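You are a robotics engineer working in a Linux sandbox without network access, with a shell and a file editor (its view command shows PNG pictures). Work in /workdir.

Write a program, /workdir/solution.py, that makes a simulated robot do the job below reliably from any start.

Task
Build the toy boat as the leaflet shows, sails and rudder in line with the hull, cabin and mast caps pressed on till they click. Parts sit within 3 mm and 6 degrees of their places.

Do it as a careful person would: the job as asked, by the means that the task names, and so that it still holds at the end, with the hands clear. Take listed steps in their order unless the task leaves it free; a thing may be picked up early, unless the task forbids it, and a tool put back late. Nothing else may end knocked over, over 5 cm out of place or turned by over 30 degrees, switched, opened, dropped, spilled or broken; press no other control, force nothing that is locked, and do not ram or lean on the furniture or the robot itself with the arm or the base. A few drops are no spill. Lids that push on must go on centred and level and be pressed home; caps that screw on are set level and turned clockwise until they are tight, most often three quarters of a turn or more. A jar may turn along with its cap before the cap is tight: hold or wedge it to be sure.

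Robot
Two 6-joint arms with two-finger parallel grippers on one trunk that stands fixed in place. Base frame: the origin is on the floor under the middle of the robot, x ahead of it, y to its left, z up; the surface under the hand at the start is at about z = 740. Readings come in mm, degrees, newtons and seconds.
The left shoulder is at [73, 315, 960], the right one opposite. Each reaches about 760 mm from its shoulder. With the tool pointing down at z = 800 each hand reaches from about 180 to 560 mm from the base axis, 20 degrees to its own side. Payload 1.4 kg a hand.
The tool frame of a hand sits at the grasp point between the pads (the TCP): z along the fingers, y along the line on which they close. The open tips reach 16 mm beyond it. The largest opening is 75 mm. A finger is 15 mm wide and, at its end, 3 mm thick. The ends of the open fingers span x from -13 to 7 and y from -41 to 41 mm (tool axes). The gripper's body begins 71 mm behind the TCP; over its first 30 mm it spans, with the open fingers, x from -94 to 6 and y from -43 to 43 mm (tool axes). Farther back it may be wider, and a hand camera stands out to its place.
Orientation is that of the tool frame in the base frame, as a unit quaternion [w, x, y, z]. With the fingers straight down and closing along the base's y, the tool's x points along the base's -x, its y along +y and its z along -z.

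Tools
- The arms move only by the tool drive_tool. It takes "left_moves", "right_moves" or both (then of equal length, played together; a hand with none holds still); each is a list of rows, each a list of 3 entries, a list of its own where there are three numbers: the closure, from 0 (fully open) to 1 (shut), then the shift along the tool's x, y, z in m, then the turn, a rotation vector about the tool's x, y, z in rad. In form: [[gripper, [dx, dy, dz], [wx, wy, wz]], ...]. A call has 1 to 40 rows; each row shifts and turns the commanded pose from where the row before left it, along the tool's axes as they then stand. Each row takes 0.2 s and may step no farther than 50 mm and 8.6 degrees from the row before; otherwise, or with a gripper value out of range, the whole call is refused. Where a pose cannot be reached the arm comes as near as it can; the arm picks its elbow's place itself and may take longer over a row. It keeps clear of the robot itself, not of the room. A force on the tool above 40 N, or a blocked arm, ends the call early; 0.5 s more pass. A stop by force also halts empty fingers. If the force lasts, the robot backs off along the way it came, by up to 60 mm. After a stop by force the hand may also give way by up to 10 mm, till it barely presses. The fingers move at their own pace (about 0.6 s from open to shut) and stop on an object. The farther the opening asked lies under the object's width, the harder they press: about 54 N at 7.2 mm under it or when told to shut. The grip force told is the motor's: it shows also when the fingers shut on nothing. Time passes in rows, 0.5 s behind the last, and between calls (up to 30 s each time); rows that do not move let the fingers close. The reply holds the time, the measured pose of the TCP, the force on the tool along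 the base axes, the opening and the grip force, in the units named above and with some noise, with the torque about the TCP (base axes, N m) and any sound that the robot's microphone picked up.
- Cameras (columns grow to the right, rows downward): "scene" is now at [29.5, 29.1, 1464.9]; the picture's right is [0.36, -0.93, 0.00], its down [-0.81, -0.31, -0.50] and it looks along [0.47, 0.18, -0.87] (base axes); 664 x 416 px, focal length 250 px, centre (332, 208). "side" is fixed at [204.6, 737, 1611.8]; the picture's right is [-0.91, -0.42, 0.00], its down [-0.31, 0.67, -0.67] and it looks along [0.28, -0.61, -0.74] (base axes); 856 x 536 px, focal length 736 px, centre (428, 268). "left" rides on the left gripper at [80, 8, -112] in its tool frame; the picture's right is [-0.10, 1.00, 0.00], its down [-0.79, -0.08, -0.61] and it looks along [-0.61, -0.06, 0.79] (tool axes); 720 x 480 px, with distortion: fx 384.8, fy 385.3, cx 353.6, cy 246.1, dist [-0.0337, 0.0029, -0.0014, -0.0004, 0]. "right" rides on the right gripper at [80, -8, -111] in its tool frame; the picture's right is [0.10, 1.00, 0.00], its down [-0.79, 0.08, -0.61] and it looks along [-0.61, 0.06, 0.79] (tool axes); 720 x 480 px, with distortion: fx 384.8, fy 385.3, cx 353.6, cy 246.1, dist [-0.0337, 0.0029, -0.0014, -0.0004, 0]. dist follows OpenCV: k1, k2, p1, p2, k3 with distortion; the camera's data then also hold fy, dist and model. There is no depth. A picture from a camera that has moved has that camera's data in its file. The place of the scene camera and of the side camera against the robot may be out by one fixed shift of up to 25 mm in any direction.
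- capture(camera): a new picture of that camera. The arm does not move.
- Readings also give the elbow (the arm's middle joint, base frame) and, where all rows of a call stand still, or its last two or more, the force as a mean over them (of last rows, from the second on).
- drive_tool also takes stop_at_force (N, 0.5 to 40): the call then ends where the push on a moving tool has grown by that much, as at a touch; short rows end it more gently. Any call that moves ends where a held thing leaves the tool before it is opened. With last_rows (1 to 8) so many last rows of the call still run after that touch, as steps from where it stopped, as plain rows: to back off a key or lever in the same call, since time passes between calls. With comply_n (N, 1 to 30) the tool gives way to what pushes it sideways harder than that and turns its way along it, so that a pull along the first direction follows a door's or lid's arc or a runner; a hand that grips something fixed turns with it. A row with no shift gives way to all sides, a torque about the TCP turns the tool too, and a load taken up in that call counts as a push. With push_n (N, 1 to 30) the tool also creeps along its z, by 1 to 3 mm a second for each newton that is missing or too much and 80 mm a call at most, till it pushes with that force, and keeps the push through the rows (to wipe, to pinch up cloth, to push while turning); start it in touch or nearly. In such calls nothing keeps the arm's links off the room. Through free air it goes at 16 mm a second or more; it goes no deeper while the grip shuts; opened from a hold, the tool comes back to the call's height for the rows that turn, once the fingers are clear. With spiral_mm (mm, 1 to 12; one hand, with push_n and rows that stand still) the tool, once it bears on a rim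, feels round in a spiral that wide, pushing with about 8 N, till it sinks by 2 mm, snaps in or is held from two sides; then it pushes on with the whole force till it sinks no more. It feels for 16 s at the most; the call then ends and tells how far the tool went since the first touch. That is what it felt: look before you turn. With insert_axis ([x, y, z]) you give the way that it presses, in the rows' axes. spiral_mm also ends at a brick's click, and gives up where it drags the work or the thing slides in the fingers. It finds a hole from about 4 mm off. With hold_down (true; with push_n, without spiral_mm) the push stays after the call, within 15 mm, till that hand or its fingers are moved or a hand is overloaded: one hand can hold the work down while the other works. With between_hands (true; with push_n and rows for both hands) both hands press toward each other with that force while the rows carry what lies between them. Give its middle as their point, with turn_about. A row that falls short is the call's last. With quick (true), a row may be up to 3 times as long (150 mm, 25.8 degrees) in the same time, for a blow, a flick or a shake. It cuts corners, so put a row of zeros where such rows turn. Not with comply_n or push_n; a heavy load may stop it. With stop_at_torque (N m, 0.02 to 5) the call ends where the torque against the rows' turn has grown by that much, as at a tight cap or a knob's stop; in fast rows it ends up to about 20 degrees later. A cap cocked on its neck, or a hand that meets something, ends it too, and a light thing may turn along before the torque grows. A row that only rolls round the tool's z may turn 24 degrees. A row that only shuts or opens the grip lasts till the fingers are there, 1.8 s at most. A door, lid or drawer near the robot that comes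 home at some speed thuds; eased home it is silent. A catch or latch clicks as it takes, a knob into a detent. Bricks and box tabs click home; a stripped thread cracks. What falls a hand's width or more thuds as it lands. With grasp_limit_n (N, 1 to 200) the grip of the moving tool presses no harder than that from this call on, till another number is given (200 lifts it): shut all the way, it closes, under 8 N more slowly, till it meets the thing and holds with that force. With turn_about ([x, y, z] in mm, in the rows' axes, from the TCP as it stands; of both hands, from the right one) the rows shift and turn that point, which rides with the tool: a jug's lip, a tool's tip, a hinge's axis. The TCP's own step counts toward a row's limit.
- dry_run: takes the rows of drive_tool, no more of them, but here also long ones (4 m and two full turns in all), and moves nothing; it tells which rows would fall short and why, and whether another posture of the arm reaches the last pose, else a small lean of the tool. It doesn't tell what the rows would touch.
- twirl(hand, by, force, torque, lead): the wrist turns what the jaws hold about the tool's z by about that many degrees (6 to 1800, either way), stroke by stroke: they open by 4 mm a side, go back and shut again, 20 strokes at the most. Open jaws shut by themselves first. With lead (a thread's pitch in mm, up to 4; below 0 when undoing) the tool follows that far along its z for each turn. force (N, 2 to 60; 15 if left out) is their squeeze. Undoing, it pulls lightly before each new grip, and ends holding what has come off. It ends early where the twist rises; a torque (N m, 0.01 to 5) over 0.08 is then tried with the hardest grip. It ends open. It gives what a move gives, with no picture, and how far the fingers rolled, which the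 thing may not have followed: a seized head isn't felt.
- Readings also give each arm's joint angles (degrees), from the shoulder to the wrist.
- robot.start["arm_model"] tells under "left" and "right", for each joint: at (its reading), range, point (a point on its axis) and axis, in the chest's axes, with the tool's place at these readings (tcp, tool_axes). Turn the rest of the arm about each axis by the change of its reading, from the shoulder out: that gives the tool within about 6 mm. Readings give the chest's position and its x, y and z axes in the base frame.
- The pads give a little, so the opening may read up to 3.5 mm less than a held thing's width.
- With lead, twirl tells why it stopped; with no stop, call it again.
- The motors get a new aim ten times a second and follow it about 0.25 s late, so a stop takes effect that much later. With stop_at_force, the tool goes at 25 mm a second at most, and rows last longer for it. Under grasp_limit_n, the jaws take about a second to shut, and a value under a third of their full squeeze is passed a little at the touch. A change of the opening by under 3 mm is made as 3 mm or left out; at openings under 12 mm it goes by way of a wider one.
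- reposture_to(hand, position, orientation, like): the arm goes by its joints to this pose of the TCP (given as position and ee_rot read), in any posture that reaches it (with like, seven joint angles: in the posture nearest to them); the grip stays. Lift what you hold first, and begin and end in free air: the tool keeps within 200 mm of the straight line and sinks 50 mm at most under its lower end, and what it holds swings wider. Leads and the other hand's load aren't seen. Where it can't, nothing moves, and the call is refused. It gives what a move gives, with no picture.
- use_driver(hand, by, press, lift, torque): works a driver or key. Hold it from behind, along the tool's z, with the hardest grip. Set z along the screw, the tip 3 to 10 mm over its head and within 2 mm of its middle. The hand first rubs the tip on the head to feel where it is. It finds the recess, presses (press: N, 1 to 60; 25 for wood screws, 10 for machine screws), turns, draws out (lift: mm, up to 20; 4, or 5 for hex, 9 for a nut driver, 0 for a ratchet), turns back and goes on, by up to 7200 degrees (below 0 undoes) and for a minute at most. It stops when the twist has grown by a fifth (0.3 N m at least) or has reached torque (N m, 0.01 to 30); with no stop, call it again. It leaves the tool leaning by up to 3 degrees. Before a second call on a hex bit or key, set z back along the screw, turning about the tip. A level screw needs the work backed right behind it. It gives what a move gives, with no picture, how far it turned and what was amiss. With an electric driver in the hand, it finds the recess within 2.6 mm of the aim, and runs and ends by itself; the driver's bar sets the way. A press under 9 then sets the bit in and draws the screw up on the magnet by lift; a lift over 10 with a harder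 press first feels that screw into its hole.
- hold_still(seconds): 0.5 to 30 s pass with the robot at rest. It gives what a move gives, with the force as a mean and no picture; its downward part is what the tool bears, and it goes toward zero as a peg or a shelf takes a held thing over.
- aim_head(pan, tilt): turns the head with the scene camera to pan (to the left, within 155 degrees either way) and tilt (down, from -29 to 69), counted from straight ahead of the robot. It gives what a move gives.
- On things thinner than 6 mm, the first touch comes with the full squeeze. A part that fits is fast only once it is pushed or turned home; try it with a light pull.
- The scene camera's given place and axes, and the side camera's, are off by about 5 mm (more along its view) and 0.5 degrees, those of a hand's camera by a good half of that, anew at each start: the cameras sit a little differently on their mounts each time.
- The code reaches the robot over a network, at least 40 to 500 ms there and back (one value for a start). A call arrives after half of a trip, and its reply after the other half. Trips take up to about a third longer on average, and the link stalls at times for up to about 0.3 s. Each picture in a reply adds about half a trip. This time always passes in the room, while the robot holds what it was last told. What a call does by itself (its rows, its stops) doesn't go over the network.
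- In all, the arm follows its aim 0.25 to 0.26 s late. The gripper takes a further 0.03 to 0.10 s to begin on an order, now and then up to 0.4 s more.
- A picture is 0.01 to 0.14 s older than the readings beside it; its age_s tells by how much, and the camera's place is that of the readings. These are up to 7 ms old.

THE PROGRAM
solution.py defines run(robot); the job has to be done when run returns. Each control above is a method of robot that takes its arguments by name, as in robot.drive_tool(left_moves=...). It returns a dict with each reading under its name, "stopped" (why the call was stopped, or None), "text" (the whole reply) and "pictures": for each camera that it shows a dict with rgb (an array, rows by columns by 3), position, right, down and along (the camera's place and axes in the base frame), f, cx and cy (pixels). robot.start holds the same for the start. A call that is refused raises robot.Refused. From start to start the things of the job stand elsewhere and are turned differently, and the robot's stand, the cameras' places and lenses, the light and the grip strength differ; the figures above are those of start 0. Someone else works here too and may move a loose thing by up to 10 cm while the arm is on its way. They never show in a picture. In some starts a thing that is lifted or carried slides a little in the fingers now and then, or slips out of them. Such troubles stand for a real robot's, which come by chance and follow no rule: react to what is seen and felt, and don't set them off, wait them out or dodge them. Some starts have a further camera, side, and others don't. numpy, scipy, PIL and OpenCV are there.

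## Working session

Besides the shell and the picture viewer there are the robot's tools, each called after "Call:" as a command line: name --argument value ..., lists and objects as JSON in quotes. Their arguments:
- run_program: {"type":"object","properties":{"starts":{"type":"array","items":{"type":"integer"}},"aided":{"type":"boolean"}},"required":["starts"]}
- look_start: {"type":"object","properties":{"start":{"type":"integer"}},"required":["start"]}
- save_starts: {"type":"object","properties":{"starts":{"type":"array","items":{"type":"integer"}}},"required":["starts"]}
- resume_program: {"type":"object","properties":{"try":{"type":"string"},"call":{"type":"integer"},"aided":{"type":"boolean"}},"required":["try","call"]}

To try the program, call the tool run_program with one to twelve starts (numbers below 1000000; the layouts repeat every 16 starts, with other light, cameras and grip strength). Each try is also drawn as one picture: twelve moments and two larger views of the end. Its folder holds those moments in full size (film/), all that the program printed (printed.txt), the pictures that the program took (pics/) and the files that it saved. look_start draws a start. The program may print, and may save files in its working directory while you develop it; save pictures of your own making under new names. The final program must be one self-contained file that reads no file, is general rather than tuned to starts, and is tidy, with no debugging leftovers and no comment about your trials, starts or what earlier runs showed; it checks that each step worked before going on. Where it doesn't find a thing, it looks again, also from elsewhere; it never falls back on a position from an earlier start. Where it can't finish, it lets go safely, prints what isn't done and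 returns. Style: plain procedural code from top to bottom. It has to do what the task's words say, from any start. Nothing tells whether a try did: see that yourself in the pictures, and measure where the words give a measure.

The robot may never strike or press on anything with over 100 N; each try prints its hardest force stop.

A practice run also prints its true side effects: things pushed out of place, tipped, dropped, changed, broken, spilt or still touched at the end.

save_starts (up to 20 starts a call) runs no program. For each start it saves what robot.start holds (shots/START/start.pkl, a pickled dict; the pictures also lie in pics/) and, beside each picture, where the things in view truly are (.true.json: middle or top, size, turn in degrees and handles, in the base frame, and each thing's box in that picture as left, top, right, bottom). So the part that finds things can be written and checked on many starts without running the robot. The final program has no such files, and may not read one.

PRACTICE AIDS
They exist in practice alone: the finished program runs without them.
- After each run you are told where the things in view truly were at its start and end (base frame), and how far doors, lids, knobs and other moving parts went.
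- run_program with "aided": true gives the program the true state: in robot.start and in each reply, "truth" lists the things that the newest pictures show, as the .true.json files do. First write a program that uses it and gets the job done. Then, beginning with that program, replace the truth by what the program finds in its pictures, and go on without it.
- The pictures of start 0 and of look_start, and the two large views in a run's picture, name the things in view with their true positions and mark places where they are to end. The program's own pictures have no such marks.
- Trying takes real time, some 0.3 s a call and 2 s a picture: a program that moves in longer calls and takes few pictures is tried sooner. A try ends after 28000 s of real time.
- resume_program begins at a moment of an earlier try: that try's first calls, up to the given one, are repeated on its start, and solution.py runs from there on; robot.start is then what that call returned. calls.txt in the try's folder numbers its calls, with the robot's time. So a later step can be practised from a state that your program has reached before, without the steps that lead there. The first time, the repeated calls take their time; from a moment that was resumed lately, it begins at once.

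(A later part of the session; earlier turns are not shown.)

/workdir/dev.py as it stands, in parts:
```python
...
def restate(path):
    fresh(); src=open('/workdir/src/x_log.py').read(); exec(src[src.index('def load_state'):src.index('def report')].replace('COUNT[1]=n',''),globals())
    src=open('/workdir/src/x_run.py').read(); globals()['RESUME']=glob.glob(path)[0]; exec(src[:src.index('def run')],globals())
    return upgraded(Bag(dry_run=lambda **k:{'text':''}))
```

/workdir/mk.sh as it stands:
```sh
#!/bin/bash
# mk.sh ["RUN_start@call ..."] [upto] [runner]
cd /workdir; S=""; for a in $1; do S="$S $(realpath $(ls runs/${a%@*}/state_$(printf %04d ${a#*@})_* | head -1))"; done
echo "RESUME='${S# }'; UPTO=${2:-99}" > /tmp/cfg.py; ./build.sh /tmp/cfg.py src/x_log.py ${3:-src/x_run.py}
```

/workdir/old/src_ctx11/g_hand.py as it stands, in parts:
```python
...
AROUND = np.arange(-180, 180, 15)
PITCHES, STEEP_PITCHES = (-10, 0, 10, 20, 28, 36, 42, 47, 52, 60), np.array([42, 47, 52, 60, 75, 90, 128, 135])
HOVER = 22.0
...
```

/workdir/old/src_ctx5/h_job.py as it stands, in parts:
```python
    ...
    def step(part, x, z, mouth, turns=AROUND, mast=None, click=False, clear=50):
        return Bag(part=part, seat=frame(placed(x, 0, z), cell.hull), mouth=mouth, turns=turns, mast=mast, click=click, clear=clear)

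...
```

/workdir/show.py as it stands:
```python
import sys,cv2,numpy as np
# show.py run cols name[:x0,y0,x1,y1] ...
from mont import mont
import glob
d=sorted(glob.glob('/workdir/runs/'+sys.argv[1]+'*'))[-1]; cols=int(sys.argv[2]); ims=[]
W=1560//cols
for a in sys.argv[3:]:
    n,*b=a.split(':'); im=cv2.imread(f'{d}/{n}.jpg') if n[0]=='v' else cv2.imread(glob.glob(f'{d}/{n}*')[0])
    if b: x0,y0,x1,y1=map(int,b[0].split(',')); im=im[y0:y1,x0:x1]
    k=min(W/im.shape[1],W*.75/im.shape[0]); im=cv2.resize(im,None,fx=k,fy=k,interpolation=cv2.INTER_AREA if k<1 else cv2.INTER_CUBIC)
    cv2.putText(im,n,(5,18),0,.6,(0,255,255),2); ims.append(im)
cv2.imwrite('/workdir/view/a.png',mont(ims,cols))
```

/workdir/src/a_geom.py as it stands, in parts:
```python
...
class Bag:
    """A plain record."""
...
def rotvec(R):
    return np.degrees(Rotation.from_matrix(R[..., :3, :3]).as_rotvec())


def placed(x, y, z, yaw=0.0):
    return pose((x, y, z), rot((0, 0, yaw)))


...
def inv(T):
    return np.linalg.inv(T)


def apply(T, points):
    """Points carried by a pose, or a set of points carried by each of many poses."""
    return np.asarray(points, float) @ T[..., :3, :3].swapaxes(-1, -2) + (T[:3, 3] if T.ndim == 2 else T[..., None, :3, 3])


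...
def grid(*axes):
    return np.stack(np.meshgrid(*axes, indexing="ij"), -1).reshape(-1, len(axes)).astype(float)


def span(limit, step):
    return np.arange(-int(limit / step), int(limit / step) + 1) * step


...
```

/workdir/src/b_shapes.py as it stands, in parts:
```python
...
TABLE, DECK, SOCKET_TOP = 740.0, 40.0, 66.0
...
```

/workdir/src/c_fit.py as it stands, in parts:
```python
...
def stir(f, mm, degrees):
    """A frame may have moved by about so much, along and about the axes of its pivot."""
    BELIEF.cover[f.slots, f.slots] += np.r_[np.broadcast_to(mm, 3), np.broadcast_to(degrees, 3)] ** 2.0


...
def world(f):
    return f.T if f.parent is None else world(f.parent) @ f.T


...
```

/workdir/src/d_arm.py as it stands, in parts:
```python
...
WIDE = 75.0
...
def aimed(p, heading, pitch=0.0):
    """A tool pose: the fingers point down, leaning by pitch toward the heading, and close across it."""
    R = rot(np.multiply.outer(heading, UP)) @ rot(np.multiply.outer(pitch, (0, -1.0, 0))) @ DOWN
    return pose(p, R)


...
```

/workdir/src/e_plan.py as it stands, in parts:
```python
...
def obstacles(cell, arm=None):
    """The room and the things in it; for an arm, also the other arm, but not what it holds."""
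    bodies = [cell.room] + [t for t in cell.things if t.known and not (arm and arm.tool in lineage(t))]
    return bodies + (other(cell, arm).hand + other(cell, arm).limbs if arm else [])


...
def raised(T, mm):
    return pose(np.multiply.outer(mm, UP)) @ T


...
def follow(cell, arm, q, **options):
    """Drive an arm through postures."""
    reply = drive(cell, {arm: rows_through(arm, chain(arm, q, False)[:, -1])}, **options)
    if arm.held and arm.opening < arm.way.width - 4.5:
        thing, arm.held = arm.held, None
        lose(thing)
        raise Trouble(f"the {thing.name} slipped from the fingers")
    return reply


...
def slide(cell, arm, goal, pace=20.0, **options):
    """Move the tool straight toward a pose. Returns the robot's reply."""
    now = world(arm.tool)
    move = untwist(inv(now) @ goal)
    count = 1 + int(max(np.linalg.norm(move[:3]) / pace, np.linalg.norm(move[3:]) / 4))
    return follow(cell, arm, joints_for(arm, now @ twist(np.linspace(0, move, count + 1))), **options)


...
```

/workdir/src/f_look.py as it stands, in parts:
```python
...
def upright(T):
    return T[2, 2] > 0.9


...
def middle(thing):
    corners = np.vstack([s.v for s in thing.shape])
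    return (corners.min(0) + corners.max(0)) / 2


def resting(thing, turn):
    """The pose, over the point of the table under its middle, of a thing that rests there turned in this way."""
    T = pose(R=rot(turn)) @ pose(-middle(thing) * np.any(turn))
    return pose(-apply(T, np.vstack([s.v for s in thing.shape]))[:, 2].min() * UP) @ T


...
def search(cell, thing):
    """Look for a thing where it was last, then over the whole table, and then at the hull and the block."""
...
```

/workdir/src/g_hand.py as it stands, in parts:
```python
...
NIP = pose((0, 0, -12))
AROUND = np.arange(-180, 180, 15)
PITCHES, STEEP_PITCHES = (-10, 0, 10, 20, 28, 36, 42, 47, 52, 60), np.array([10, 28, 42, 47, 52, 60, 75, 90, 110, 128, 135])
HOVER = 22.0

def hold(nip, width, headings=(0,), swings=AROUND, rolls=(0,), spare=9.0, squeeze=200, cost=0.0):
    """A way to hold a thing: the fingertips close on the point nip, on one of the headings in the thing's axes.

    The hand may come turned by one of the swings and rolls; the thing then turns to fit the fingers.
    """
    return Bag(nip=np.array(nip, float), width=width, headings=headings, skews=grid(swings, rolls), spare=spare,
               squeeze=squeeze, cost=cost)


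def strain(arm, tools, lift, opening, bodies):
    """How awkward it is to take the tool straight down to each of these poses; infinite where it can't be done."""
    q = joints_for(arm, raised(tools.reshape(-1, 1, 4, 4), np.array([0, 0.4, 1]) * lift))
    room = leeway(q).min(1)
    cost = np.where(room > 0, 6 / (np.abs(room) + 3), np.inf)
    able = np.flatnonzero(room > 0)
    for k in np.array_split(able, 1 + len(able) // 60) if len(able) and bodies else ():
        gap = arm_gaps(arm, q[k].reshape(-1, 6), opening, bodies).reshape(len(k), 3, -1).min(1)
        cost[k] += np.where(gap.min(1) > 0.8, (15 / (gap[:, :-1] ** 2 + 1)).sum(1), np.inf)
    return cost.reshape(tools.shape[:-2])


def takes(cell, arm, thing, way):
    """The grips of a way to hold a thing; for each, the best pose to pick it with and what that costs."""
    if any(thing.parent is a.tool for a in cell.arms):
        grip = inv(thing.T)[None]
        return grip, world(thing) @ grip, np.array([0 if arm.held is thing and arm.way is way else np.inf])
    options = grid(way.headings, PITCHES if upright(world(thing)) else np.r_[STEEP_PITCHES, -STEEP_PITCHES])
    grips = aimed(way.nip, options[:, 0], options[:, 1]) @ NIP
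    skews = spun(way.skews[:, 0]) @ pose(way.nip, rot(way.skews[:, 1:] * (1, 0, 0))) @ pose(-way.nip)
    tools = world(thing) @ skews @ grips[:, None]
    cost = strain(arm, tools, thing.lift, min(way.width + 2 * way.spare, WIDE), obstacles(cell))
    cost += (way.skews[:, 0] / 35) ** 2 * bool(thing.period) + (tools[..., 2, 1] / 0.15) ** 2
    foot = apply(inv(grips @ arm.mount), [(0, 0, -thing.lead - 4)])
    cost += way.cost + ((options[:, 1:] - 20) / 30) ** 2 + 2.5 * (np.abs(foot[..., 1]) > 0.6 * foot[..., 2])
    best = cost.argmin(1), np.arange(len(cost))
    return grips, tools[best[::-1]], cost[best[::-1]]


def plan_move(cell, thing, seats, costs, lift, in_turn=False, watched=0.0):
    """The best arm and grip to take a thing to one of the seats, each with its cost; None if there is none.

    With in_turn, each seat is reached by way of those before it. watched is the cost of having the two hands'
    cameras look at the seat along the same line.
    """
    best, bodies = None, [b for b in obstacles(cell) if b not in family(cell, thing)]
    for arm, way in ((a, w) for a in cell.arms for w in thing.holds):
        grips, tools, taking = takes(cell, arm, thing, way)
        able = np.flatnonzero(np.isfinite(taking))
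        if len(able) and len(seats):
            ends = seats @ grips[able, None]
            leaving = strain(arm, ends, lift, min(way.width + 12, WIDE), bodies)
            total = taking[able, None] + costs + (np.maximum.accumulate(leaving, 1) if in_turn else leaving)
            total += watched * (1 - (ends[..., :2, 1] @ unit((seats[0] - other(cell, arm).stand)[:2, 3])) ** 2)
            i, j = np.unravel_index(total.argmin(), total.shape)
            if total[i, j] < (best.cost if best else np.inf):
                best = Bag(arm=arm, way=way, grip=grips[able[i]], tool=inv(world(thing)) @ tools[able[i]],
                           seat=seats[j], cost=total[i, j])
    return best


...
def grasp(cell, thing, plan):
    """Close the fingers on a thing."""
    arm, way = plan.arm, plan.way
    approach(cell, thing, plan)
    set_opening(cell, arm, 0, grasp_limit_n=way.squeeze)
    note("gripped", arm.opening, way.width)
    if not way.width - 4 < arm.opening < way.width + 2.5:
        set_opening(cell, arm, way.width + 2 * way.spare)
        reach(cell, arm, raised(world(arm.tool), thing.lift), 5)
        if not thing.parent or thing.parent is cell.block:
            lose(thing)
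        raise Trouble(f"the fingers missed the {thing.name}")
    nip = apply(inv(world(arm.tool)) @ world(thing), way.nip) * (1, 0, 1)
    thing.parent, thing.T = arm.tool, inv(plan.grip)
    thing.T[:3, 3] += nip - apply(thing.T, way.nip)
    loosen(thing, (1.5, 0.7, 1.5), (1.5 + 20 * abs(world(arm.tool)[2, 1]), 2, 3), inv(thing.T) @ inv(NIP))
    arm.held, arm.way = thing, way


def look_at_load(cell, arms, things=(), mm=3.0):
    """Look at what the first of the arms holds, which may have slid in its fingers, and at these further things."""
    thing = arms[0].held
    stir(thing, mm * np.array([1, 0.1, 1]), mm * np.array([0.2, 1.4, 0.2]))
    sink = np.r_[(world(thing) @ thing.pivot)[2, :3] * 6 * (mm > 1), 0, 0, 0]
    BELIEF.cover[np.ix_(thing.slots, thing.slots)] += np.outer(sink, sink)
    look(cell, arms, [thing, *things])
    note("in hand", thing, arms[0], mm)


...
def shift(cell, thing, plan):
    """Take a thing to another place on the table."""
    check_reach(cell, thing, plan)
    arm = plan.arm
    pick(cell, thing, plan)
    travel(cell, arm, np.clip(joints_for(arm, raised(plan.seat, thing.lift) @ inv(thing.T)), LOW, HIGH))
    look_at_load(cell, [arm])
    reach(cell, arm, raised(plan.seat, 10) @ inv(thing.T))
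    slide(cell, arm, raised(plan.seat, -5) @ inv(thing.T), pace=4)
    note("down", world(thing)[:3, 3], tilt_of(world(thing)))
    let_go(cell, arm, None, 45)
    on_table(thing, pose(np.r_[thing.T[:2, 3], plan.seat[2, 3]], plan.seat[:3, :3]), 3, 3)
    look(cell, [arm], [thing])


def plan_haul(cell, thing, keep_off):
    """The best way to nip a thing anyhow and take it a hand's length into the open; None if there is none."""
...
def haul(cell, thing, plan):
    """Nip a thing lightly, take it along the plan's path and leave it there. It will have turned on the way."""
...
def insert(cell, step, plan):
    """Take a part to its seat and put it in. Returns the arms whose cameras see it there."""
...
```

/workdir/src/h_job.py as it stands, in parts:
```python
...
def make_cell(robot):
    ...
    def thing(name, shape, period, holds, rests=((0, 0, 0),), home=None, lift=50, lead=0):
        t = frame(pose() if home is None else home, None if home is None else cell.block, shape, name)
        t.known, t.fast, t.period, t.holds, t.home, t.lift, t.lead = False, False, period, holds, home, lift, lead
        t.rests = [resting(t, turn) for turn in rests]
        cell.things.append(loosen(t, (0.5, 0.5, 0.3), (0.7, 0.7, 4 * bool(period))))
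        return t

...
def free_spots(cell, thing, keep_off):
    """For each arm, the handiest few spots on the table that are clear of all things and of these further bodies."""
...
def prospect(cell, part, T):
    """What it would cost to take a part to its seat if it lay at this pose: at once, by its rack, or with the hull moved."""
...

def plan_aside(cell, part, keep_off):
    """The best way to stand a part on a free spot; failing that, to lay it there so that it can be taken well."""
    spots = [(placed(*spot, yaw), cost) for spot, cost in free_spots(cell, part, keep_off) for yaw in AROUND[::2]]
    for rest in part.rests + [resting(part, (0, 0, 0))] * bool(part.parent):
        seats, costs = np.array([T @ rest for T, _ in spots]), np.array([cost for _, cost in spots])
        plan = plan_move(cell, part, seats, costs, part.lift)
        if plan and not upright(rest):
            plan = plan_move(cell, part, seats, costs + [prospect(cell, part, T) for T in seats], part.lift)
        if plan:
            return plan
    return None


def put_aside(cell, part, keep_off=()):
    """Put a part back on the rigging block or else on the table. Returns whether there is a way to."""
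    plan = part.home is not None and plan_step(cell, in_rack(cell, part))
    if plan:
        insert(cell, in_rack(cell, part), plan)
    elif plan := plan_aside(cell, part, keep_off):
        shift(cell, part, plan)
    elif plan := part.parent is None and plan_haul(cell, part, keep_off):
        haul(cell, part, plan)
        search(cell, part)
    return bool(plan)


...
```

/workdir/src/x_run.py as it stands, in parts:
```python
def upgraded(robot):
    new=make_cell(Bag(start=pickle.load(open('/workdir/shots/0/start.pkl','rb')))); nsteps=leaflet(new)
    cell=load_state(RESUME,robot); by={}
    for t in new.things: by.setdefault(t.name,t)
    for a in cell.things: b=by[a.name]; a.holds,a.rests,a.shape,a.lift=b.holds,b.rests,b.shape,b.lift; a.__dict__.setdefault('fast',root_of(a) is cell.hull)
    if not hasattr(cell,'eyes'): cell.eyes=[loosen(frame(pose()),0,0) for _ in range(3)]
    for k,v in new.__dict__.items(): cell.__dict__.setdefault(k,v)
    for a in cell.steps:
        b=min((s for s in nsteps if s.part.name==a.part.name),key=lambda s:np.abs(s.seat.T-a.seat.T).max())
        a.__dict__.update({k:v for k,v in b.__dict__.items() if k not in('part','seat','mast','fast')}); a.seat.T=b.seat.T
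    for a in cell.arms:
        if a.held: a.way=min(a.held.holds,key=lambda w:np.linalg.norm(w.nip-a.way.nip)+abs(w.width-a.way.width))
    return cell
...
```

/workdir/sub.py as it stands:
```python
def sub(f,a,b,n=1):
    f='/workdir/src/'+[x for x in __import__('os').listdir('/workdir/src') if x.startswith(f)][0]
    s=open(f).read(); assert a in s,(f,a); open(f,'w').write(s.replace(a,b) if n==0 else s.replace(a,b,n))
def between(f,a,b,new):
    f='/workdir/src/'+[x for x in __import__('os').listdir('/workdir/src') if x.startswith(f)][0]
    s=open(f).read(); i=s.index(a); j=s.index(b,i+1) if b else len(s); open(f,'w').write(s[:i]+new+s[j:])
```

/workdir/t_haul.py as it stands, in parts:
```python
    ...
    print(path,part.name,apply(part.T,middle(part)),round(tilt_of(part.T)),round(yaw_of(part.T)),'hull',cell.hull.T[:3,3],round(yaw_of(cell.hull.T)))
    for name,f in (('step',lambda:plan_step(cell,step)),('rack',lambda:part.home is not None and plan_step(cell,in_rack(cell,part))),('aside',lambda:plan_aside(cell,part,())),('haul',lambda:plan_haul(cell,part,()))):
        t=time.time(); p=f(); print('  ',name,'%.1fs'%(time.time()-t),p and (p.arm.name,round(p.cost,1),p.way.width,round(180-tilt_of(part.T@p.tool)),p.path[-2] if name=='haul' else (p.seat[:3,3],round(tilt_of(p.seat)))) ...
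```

```bash
cd /workdir && cp old/src_ctx11/g_hand.py src/g_hand.py && cat > /tmp/e.py <<'E'
import sys; sys.path.insert(0,'/workdir')
from sub import *
sub('g_','''np.array([42, 47, 52, 60, 75, 90, 128, 135])''','''np.array([10, 28, 42, 47, 52, 60, 75, 90, 110, 128, 135])''')
between('g_','def hold(','def strain(','''def hold(nip, width, headings=(0,), swings=AROUND, rolls=(0,), spare=9.0, give=4.5, squeeze=200, cost=0.0):
    """A way to hold a thing: the fingertips close on the point nip, on one of the headings in the thing's axes.

    The hand may come turned by one of the swings and rolls; the thing then turns to fit the fingers. They open by
    spare on either side, and have lost the thing if they shut to more than give under its width.
    """
    return Bag(nip=np.array(nip, float), width=width, headings=headings, skews=grid(swings, rolls), spare=spare,
               give=give, squeeze=squeeze, cost=cost)


def makeshifts(solid):
    """Ways to nip a solid anywhere along it and from any side, which are only good for moving it about."""
    half = np.ptp(solid.v, axis=0) / 2
    nips = solid.centre + np.outer(span(max(half.max() - 8, 0), 15), np.eye(3)[half.argmax()])
    return [hold(nip, width, (), spare=0, give=width - 2, squeeze=20) for nip in nips for width in (34, WIDE)]


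''')
sub('g_','''    options = grid(way.headings, PITCHES if''','''    opening = min(way.width + 2 * way.spare, WIDE)
    if way in thing.makeshifts:
        options, nip = grid(AROUND, (0, 20, 40, 55)), apply(world(thing), way.nip)
        tools = aimed(np.r_[nip[:2], max(nip[2], TABLE + 7)], options[:, 0], options[:, 1]) @ NIP
        grips = inv(world(thing)) @ tools
        cost = strain(arm, tools, thing.lift, opening, obstacles(cell)) + (options[:, 1] / 40) ** 2
        cost += 15 * (1 - np.abs(grips[:, :3, 1]).max(1)) + np.linalg.norm(way.nip - middle(thing)) / 30
        best = np.argsort(cost)[:3]
        return grips[best], tools[best], cost[best]
    options = grid(way.headings, PITCHES if''')
sub('g_','''thing.lift, min(way.width + 2 * way.spare, WIDE), obstacles(cell))''','''thing.lift, opening, obstacles(cell))''')
sub('g_','''def plan_move(cell, thing, seats, costs, lift, in_turn=False, watched=0.0):''','''def plan_move(cell, thing, seats, costs, lift, holds=None, in_turn=False, watched=0.0):''')
sub('g_','''for a in cell.arms for w in thing.holds):
        grips, tools, taking''','''for a in cell.arms for w in holds or thing.holds):
        grips, tools, taking''')
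sub('g_','''if not way.width - 4 < arm.opening''','''if not way.width - way.give + 0.5 < arm.opening''')
sub('e_','''arm.way.width - 4.5:''','''arm.way.width - arm.way.give:''')
sub('g_','''    thing = arms[0].held
    stir(''','''    thing = arms[0].held
    if arms[0].way in thing.makeshifts:
        return
    stir(''')
sub('g_','''    slide(cell, arm, raised(plan.seat, -5) @ inv(thing.T), pace=4)
''','''    slide(cell, arm, raised(plan.seat, -5 * (plan.way in thing.holds)) @ inv(thing.T), pace=4)
''')
between('h_','def plan_aside(','def put_aside(','''def plan_aside(cell, part, keep_off):
    """The best way to stand a part on a free spot; else to lay it there so that it can be taken well; else just to
    get it there as it is."""
    spots = [(placed(*spot, yaw), cost) for spot, cost in free_spots(cell, part, keep_off) for yaw in AROUND[::2]]
    options = [(rest, part.holds, np.inf) for rest in part.rests + [resting(part, (0, 0, 0))] * bool(part.parent)]
    for rest, holds, dearest in options + [(resting(part, rotvec(world(part))), part.makeshifts, 80)]:
        seats, costs = np.array([T @ rest for T, _ in spots]), np.array([cost for _, cost in spots])
        plan = plan_move(cell, part, seats, costs, part.lift, holds)
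        if plan and not upright(rest):
            costs += [min(prospect(cell, part, T), dearest) for T in seats]
            plan = plan_move(cell, part, seats, costs, part.lift, holds)
        if plan:
            return plan
    return None


''')
sub('h_','''    elif plan := part.parent is None and plan_haul(cell, part, keep_off):
        haul(cell, part, plan)
        search(cell, part)
''','')
sub('h_','''        t.rests = [resting(t, turn) for turn in rests]
''','''        t.rests, t.makeshifts = [resting(t, turn) for turn in rests], makeshifts(shape[0])
''')
sub('x_run','''a.holds,a.rests,a.shape,a.lift=b.holds,b.rests,b.shape,b.lift;''','''a.holds,a.rests,a.shape,a.lift,a.makeshifts=b.holds,b.rests,b.shape,b.lift,b.makeshifts;''')
E
python /tmp/e.py; sed -i "s/,('haul',lambda:plan_haul(cell,part,()))//" t_haul.py; export OPENBLAS_NUM_THREADS=1; python t_haul.py 'runs/037*/state_0844_found.pkl' 'runs/035_start307/state_0100*' 'runs/035_start301/state_0355*' 'runs/035_start302/state_0153*' 'runs/038*/state_0875*'
```

```text
runs/037*/state_0844_found.pkl white sail [529.29 421.04 766.37] 115 -119 hull [313.75  32.88 739.79] -76
   step 0.0s None
   rack 0.0s None
   aside 4.0s ('left', np.float64(86.5), 34, 20, (array([404.5, 187.4, 797. ]), 115))
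runs/035_start307/state_0100* ballast [355.54 -29.87 751.77] 90 45 hull [308.94  38.21 740.02] -105
   step 0.2s None
   rack 0.0s False
   aside 13.3s ('right', np.float64(7.8), 75.0, 0, (array([ 355.8 , -255.85,  752.11]), 90))
runs/035_start301/state_0355* red sail [576.82 213.26 745.88] 90 -172 hull [311.96  39.3  739.86] -105
   step 0.1s None
   rack 0.0s None
   aside 4.9s ('left', np.float64(89.1), 75.0, 20, (array([ 440.78, -154.6 ,  748.13]), 90))
runs/035_start302/state_0153* cabin [438.03 -82.62 750.86] 179 55 hull [329.09   0.43 740.  ] -120
   step 0.0s None
   rack 0.0s False
   aside 6.2s ('right', np.float64(81.9), 75.0, 0, (array([ 395.09, -169.91,  762.11]), 179))
runs/038*/state_0875* white sail [600.28 322.32 745.95] 90 -123 hull [314.05  33.06 739.8 ] -76
   step 0.0s None
   rack 0.0s None
   aside 6.7s ('left', np.float64(37.4), 75.0, 20, (array([424.88, 235.03, 748.13]), 90))
```

```bash
cd /workdir && ./mk.sh "035_start300@820 035_start300@957 035_start307@84 035_start301@347 035_start301@395 035_start302@125 035_start305@598 035_start306@305" 1; echo ok
```

```text
ok
```

Call:
resume_program --try "035_start300" --call 820 --aided true

```text
start 300: the program ran to its end; ended at 1718 s after 427 calls; force stops 0; side effects: none; picture: runs/042_start300/film.png
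truly, at the start (base frame, mm): boat hull middle [554.0, 78.0, 773.0], turned 92.0 degrees; ballast weight middle [410.0, -69.0, 756.0], turned 2.0 degrees; life ring middle [400.0, 87.0, 747.0], turned -67.0 degrees; rudder middle [478.0, 321.0, 769.0], turned 72.0 degrees; mast middle [420.0, 464.0, 827.0], turned -108.0 degrees; white sail middle [461.0, 427.0, 831.0], turned -108.0 degrees; mast middle [402.0, 407.0, 827.0], turned -108.0 degrees; red sail middle [508.0, 412.0, 831.0], turned -108.0 degrees; boat cabin middle [614.0, -275.0, 751.0], turned 131.0 degrees; mast cap middle [449.0, -169.0, 750.0], turned -116.0 degrees; mast cap middle [467.0, 10.0, 750.0], turned 167.0 degrees; rigging block middle [451.0, 406.0, 777.0], turned -108.0 degrees
truly, at the end (base frame, mm): boat hull middle [316.0, 33.0, 773.0], turned -76.0 degrees; ballast weight middle [321.0, 14.0, 779.0], turned 2.0 degrees; life ring middle [297.0, 113.0, 788.0], turned -134.0 degrees; rudder middle [281.0, 174.0, 771.0], turned -76.0 degrees; mast middle [307.0, 70.0, 855.0], turned 161.0 degrees; white sail middle [297.0, 110.0, 858.0], turned -76.0 degrees; mast middle [332.0, -37.0, 855.0], turned -131.0 degrees; red sail middle [323.0, 3.0, 858.0], turned -77.0 degrees; boat cabin middle [296.0, 493.0, 751.0], turned -90.0 degrees; mast cap middle [450.0, -172.0, 750.0], turned -116.0 degrees; mast cap middle [467.0, 10.0, 750.0], turned 167.0 degrees; rigging block middle [424.0, 397.0, 777.0], turned -90.0 degrees
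state /workdir/runs/035_start300/state_0820_trouble.pkl 0.3
TROUBLE 866 the white sail is not where it was
TROUBLE 892 the fingers missed the white sail
TROUBLE 919 the fingers missed the white sail
TROUBLE 945 the fingers missed the white sail
TROUBLE 1044 the fingers missed the white sail
TROUBLE 1079 the white sail is out of reach
TROUBLE 1105 the fingers missed the white sail
TROUBLE 1139 the fingers missed the white sail
DONE 9 1247
```

Call:
resume_program --try "035_start300" --call 957 --aided true

```text
start 300: the program ran to its end; ended at 1728 s after 220 calls; force stops 0; side effects: none; picture: runs/043_start300/film.png
truly, at the start (base frame, mm): boat hull middle [554.0, 78.0, 773.0], turned 92.0 degrees; ballast weight middle [410.0, -69.0, 756.0], turned 2.0 degrees; life ring middle [400.0, 87.0, 747.0], turned -67.0 degrees; rudder middle [478.0, 321.0, 769.0], turned 72.0 degrees; mast middle [420.0, 464.0, 827.0], turned -108.0 degrees; white sail middle [461.0, 427.0, 831.0], turned -108.0 degrees; mast middle [402.0, 407.0, 827.0], turned -108.0 degrees; red sail middle [508.0, 412.0, 831.0], turned -108.0 degrees; boat cabin middle [614.0, -275.0, 751.0], turned 131.0 degrees; mast cap middle [449.0, -169.0, 750.0], turned -116.0 degrees; mast cap middle [467.0, 10.0, 750.0], turned 167.0 degrees; rigging block middle [451.0, 406.0, 777.0], turned -108.0 degrees
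truly, at the end (base frame, mm): boat hull middle [316.0, 33.0, 773.0], turned -76.0 degrees; ballast weight middle [321.0, 14.0, 779.0], turned 2.0 degrees; life ring middle [297.0, 113.0, 788.0], turned -134.0 degrees; rudder middle [281.0, 174.0, 771.0], turned -76.0 degrees; mast middle [307.0, 67.0, 855.0], turned 164.0 degrees; white sail middle [533.0, 422.0, 766.0], turned -104.0 degrees; mast middle [333.0, -37.0, 855.0], turned -128.0 degrees; red sail middle [324.0, 3.0, 858.0], turned -77.0 degrees; boat cabin middle [296.0, 493.0, 751.0], turned -90.0 degrees; mast cap middle [371.0, 17.0, 749.0], turned -86.0 degrees; mast cap middle [333.0, -35.0, 930.0], turned -162.0 degrees; rigging block middle [424.0, 397.0, 777.0], turned -90.0 degrees
state /workdir/runs/035_start300/state_0957_trouble.pkl 0.5
TROUBLE 983 the mast cap is out of reach
TROUBLE 1007 the mast cap is out of reach
TROUBLE 1031 the mast cap is out of reach
TROUBLE 1055 the mast cap is out of reach
TROUBLE 1079 the mast cap is out of reach
TROUBLE 1103 the mast cap is out of reach
TROUBLE 1127 the mast cap is out of reach
TROUBLE 1151 the mast cap is out of reach
TROUBLE 1175 the mast cap is out of reach
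FAILED cap the mast cap is out of reach
```

Call:
resume_program --try "035_start301" --call 347 --aided true

```text
start 301: the program ran to its end; ended at 582 s after 106 calls; force stops 0; side effects: none; picture: runs/044_start301/film.png
truly, at the start (base frame, mm): boat hull middle [475.0, 119.0, 773.0], turned 168.0 degrees; ballast weight middle [626.0, 240.0, 756.0], turned 0.0 degrees; life ring middle [599.0, -144.0, 747.0], turned -84.0 degrees; rudder middle [500.0, 359.0, 769.0], turned 101.0 degrees; mast middle [379.0, 455.0, 827.0], turned -79.0 degrees; white sail middle [433.0, 443.0, 831.0], turned -79.0 degrees; mast middle [391.0, 396.0, 827.0], turned -79.0 degrees; red sail middle [482.0, 453.0, 831.0], turned -79.0 degrees; boat cabin middle [499.0, -115.0, 751.0], turned 64.0 degrees; mast cap middle [443.0, -8.0, 750.0], turned 156.0 degrees; mast cap middle [591.0, -42.0, 750.0], turned -24.0 degrees; rigging block middle [435.0, 420.0, 777.0], turned -79.0 degrees
truly, at the end (base frame, mm): boat hull middle [310.0, 41.0, 773.0], turned -105.0 degrees; ballast weight middle [304.0, 21.0, 779.0], turned -90.0 degrees; life ring middle [331.0, 120.0, 788.0], turned -27.0 degrees; rudder middle [348.0, 180.0, 771.0], turned -106.0 degrees; mast middle [319.0, 74.0, 855.0], turned -120.0 degrees; white sail middle [433.0, 443.0, 831.0], turned -79.0 degrees; mast middle [290.0, -29.0, 855.0], turned -150.0 degrees; red sail middle [301.0, 11.0, 858.0], turned -106.0 degrees; boat cabin middle [304.0, 21.0, 791.0], turned 75.0 degrees; mast cap middle [443.0, -8.0, 750.0], turned 156.0 degrees; mast cap middle [591.0, -42.0, 750.0], turned -24.0 degrees
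state /workdir/runs/035_start301/state_0347_trouble.pkl 0.7
TROUBLE 381 the red sail has been moved
DONE 9 453
```

Call:
resume_program --try "035_start301" --call 395 --aided true

```text
start 301: the program ran to its end; ended at 2186 s after 934 calls; force stops 0; side effects: none; picture: runs/045_start301/film.png
truly, at the start (base frame, mm): boat hull middle [475.0, 119.0, 773.0], turned 168.0 degrees; ballast weight middle [626.0, 240.0, 756.0], turned 0.0 degrees; life ring middle [599.0, -144.0, 747.0], turned -84.0 degrees; rudder middle [500.0, 359.0, 769.0], turned 101.0 degrees; mast middle [379.0, 455.0, 827.0], turned -79.0 degrees; white sail middle [433.0, 443.0, 831.0], turned -79.0 degrees; mast middle [391.0, 396.0, 827.0], turned -79.0 degrees; red sail middle [482.0, 453.0, 831.0], turned -79.0 degrees; boat cabin middle [499.0, -115.0, 751.0], turned 64.0 degrees; mast cap middle [443.0, -8.0, 750.0], turned 156.0 degrees; mast cap middle [591.0, -42.0, 750.0], turned -24.0 degrees; rigging block middle [435.0, 420.0, 777.0], turned -79.0 degrees
truly, at the end (base frame, mm): boat hull middle [310.0, 41.0, 773.0], turned -105.0 degrees; life ring middle [331.0, 120.0, 788.0], turned -27.0 degrees; rudder middle [345.0, 181.0, 771.0], turned -84.0 degrees; mast middle [319.0, 74.0, 855.0], turned -120.0 degrees; white sail middle [400.0, 168.0, 770.0], turned 8.0 degrees; mast middle [290.0, -32.0, 855.0], turned -135.0 degrees; red sail middle [573.0, 215.0, 746.0], turned -169.0 degrees; boat cabin middle [304.0, 21.0, 791.0], turned 75.0 degrees; mast cap middle [443.0, -8.0, 750.0], turned 156.0 degrees; mast cap middle [591.0, -42.0, 750.0], turned -24.0 degrees; rigging block middle [435.0, 420.0, 777.0], turned -79.0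 degrees
state /workdir/runs/035_start301/state_0395_trouble.pkl 0.7
TROUBLE 431 the fingers missed the white sail
TROUBLE 563 the fingers missed the white sail
TROUBLE 693 the fingers missed the white sail
TROUBLE 727 the fingers missed the white sail
TROUBLE 761 the fingers missed the white sail
TROUBLE 891 the fingers missed the white sail
TROUBLE 1039 the white sail is not to be seen
TROUBLE 1175 the white sail is not to be seen
TROUBLE 1327 the white sail is not to be seen
FAILED sail the white sail is not to be seen
```

Call:
resume_program --try "035_start305" --call 598 --aided true

```text
start 305: the program ran to its end; ended at 1510 s after 307 calls; force stops 0; side effects: none; picture: runs/046_start305/film.png
truly, at the start (base frame, mm): boat hull middle [453.0, 102.0, 773.0], turned -12.0 degrees; ballast weight middle [683.0, -97.0, 756.0], turned 103.0 degrees; life ring middle [528.0, -118.0, 747.0], turned 29.0 degrees; rudder middle [544.0, 262.0, 769.0], turned 89.0 degrees; mast middle [447.0, 382.0, 827.0], turned -91.0 degrees; white sail middle [496.0, 359.0, 831.0], turned -91.0 degrees; mast middle [445.0, 322.0, 827.0], turned -91.0 degrees; red sail middle [546.0, 357.0, 831.0], turned -91.0 degrees; boat cabin middle [640.0, -33.0, 751.0], turned -69.0 degrees; mast cap middle [540.0, -27.0, 750.0], turned 151.0 degrees; mast cap middle [654.0, -364.0, 750.0], turned -161.0 degrees; rigging block middle [493.0, 336.0, 777.0], turned -91.0 degrees
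truly, at the end (base frame, mm): boat hull middle [312.0, 40.0, 773.0], turned -106.0 degrees; ballast weight middle [306.0, 20.0, 779.0], turned 160.0 degrees; life ring middle [335.0, 119.0, 788.0], turned 27.0 degrees; rudder middle [352.0, 179.0, 771.0], turned -104.0 degrees; mast middle [322.0, 74.0, 855.0], turned -72.0 degrees; white sail middle [496.0, 359.0, 831.0], turned -91.0 degrees; mast middle [291.0, -32.0, 855.0], turned -136.0 degrees; red sail middle [349.0, 261.0, 762.0], turned -135.0 degrees; boat cabin middle [306.0, 21.0, 791.0], turned 74.0 degrees; mast cap middle [540.0, -27.0, 750.0], turned 151.0 degrees; mast cap middle [654.0, -364.0, 750.0], turned -161.0 degrees; rigging block middle [493.0, 336.0, 777.0], turned -91.0 degrees
state /workdir/runs/035_start305/state_0598_trouble.pkl 0.3
TROUBLE 630 the red sail is not where it was
TROUBLE 664 the red sail is not where it was
TROUBLE 698 the red sail is not where it was
TROUBLE 732 the red sail is not where it was
TROUBLE 766 the red sail is not where it was
TROUBLE 801 the red sail is not where it was
TROUBLE 835 the red sail is not where it was
TROUBLE 869 the red sail is not where it was
TROUBLE 903 the red sail is not where it was
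FAILED sail the red sail is not where it was
```

```bash
cd /workdir; for r in 042; do echo == $r; grep -v "seek \|^\[[0-9 ]*\]    \| off \|pressed" runs/${r}_*/log.txt | awk '/attitude/{n++; if(n>1)next} !/attitude|look v/{n=0} /look v/{if(n>0)next} {print}' | cut -c1-170 | head -90; done
```

```text
== 042
[821 0]   truth mast [333. -37. 855.] -132.0 2
[821 0]   truth mast cap [467.  10. 750.] 167.0 0
[836 19] look v001 hull 45/1.00 rigging_block 233/0.92
[840 22] look v002 rigging_block 179/0.86
[844 26] look v003 hull 119/0.92 ballast 3/1.00 life_ring 35/0.90 mast 4/1.00 mast 56/0.86 red_sail 28/0.74 rudder 60/0.82 rigging_block 186/0.85
[844 32] look v004 white_sail 46/0.78 || white_sail 87/0.84 || white_sail 103/0.84
[844 32] attitude [531.6 420.8 764.6] 115.3 -119.4 4.27
[853 48] at grip white sail [-0.4  1.2 -1.7 -0.1 -0.  -0. ]
[854 49] gripped 15.1 34
[862 60] down [404.5 186.3 799.6] 115.2
[863 60]   truth white sail [458. 177. 746.] -133.0 90
[866 62] look v016 white_sail 129/0.48
[866 62] look v017 white_sail 128/0.48
[866 63] TROUBLE the white sail is not where it was
[866 64] == state trouble
[874 73] look v018 hull 171/0.94 ballast 17/0.81 life_ring 55/1.00 mast 68/0.94 rigging_block 107/0.87
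[878 76] look v019 mast 74/0.76 rigging_block 163/0.98
[882 80] look v020 hull 148/0.87 ballast 6/1.00 life_ring 37/0.84 mast 40/1.00 red_sail 14/0.82 rudder 95/0.77 rigging_block 187/1.00
[882 81] look v021 white_sail 189/0.87 || white_sail 162/0.74 || white_sail 111/0.66
[882 82] look v022 white_sail 188/0.87 || white_sail 173/0.78 || white_sail 117/0.69
[885 101] look v023 white_sail 178/0.97
[887 102] look v024 white_sail 265/0.97
[889 103] at grip white sail [ 0.6  0.4 -0.7 -0.   0.6 -0.1]
[890 104] gripped 0.0 34
[892 105] TROUBLE the fingers missed the white sail
[892 105] == state trouble
[900 113] look v025 hull 168/0.94 ballast 10/0.83 life_ring 54/1.00 mast 68/0.96 rigging_block 110/0.89
[904 116] look v026 mast 65/0.66 rigging_block 165/1.00
[908 119] look v027 hull 144/0.89 ballast 6/1.00 life_ring 35/0.81 mast 37/1.00 red_sail 14/0.88 rudder 93/0.78 rigging_block 180/0.94
[908 120] look v028 white_sail 187/0.85 || white_sail 177/0.79 || white_sail 132/0.79
[911 138] look v029 white_sail 176/0.98
[914 139] look v030 white_sail 280/1.00
[916 141] at grip white sail [-0.1 -0.2  0.7 -0.2  0.1 -0.2]
[917 143] gripped 0.0 34
[919 144] TROUBLE the fingers missed the white sail
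[919 144] == state trouble
[927 153] look v031 hull 173/0.95 ballast 7/0.70 life_ring 60/1.00 mast 68/1.00 rigging_block 107/0.86
[931 156] look v032 mast 32/0.36 rigging_block 166/1.00
[935 160] look v033 hull 137/0.85 ballast 6/1.00 life_ring 37/0.88 mast 34/1.00 red_sail 12/0.86 rudder 92/0.79 rigging_block 178/0.91
[935 161] look v034 white_sail 194/0.89 || white_sail 160/0.72 || white_sail 106/0.63
[935 163] look v035 white_sail 192/0.87 || white_sail 176/0.79 || white_sail 134/0.79
[938 182] look v036 white_sail 179/0.99
[940 183] look v037 white_sail 270/0.98
[942 185] at grip white sail [ 0.3  0.   0.4 -0.3 -0.1 -0. ]
[943 186]   truth white sail [452. 189. 746.] -127.0 90
[943 186] gripped 0.0 34
[945 187] TROUBLE the fingers missed the white sail
[945 187] == state trouble
[953 196] look v038 hull 173/0.94 ballast 14/0.88 life_ring 64/0.98 mast 87/0.98 red_sail 4/0.80 rudder 4/0.67 rigging_block 115/0.90
[957 199] look v039 mast 48/0.48 rigging_block 165/0.99
[961 202] look v040 hull 125/0.86 ballast 4/0.67 life_ring 38/0.93 mast 22/1.00 red_sail 5/0.62 rudder 97/0.87 rigging_block 191/0.91
[961 203] look v041 white_sail 185/0.85 || white_sail 161/0.72 || white_sail 108/0.65
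[961 208] look v042 white_sail 185/0.86 || white_sail 151/0.68 || white_sail 104/0.63
[961 208] attitude [450.8 188.4 745.4] 90.5 -129.3 0.00
[1041 348] at grip white sail [ 1.  -0.   0.1 -0.3 -0.  -0.1]
[1042 350] gripped 0.0 75.0
[1044 351] TROUBLE the fingers missed the white sail
[1044 351] == state trouble
[1052 360] look v102 hull 168/0.93 ballast 12/0.80 life_ring 88/0.98 mast 84/0.97 red_sail 8/1.00 rudder 18/0.60 rigging_block 123/0.93
[1056 362] look v103 mast 56/0.50 rigging_block 159/0.99
[1060 365] look v104 hull 115/0.82 ballast 2/1.00 life_ring 33/0.82 mast 14/0.93 red_sail 1/0.50 rudder 95/0.90 rigging_block 190/0.91
[1060 367] look v105 white_sail 188/0.85 || white_sail 172/0.78 || white_sail 107/0.65
[1060 368] look v106 white_sail 185/0.84 || white_sail 170/0.76 || white_sail 110/0.67
[1063 388] look v107 white_sail 189/0.98
[1065 389] look v108 white_sail 331/0.99
[1067 391] at grip white sail [ 0.8 -0.7  0.1 -0.3  0.1 -0. ]
[1068 392] gripped 15.3 34
[1076 402] down [401.6 211.7 748.9] 90.1
[1079 404] look v109 white_sail 268/0.99
[1079 405] berth [314.9  33.5] -75.7 0.6 1.8 5.4 True
[1079 405] TROUBLE the white sail is out of reach
[1079 405] == state trouble
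[1087 415] look v110 hull 177/0.96 ballast 7/0.70 life_ring 52/1.00 mast 60/0.97 rigging_block 104/0.85
[1091 418] look v111 mast 14/1.00 rigging_block 169/0.97
[1095 421] look v112 hull 154/0.88 ballast 6/1.00 life_ring 42/0.91 mast 46/1.00 red_sail 14/0.70 rudder 99/0.79 rigging_block 175/1.00
[1095 424] look v113 white_sail 160/0.74 || white_sail 177/0.82 || white_sail 139/0.70
[1098 444] look v114 white_sail 205/0.99
[1100 445] look v115 white_sail 266/0.98
[1102 446] at grip white sail [ 0.4 -0.2 -0.6 -0.2  0.3 -0.1]
[1103 447] gripped 0.0 34
[1105 448] TROUBLE the fingers missed the white sail
[1105 448] == state trouble
[1121 470] look v116 hull 170/0.97 ballast 14/0.78 life_ring 45/1.00 mast 73/0.96 rigging_block 99/0.84
[1125 472] look v117 mast 48/0.52 rigging_block 162/0.97
[1129 476] look v118 hull 154/0.88 ballast 6/1.00 life_ring 42/0.89 mast 42/1.00 red_sail 13/0.68 rudder 98/0.78 rigging_block 179/1.00
[1129 479] look v119 white_sail 161/0.74 || white_sail 168/0.80 || white_sail 137/0.70
[1132 498] look v120 white_sail 158/0.98
[1134 500] look v121 white_sail 217/1.00
[1136 501] at grip white sail [ 0.7  0.5 -0.2 -0.   0.3 -0.1]
[1137 503] gripped 0.0 75.0
```

```bash
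cd /workdir && python show.py 042 3 v023_0 v024_0 v030_0 v021_0 v021_1 v021_2; cat > t_mk.py <<'E'
from dev import *
cell=restate(sys.argv[1]); step=next(s for s in cell.steps if not s.part.fast); part=step.part; part.known=True
p=plan_aside(cell,part,()); print(p.way.nip,p.way.width,p.cost); print(p.tool); print(part.T@p.tool)
E
export OPENBLAS_NUM_THREADS=1; python t_mk.py 'runs/042*/state_0892*'
```

```text
[ -0.    -0.   116.73] 34 85.3043202424819
[[ -0.06  -1.    -0.02   0.25]
 [  0.34  -0.04   0.94 -11.28]
 [ -0.94   0.05   0.34 112.65]
 [  0.     0.     0.     1.  ]]
[[ -0.66   0.71   0.24 471.24]
 [  0.66   0.71  -0.24 109.78]
 [ -0.34  -0.    -0.94 760.15]
 [  0.     0.     0.     1.  ]]
```

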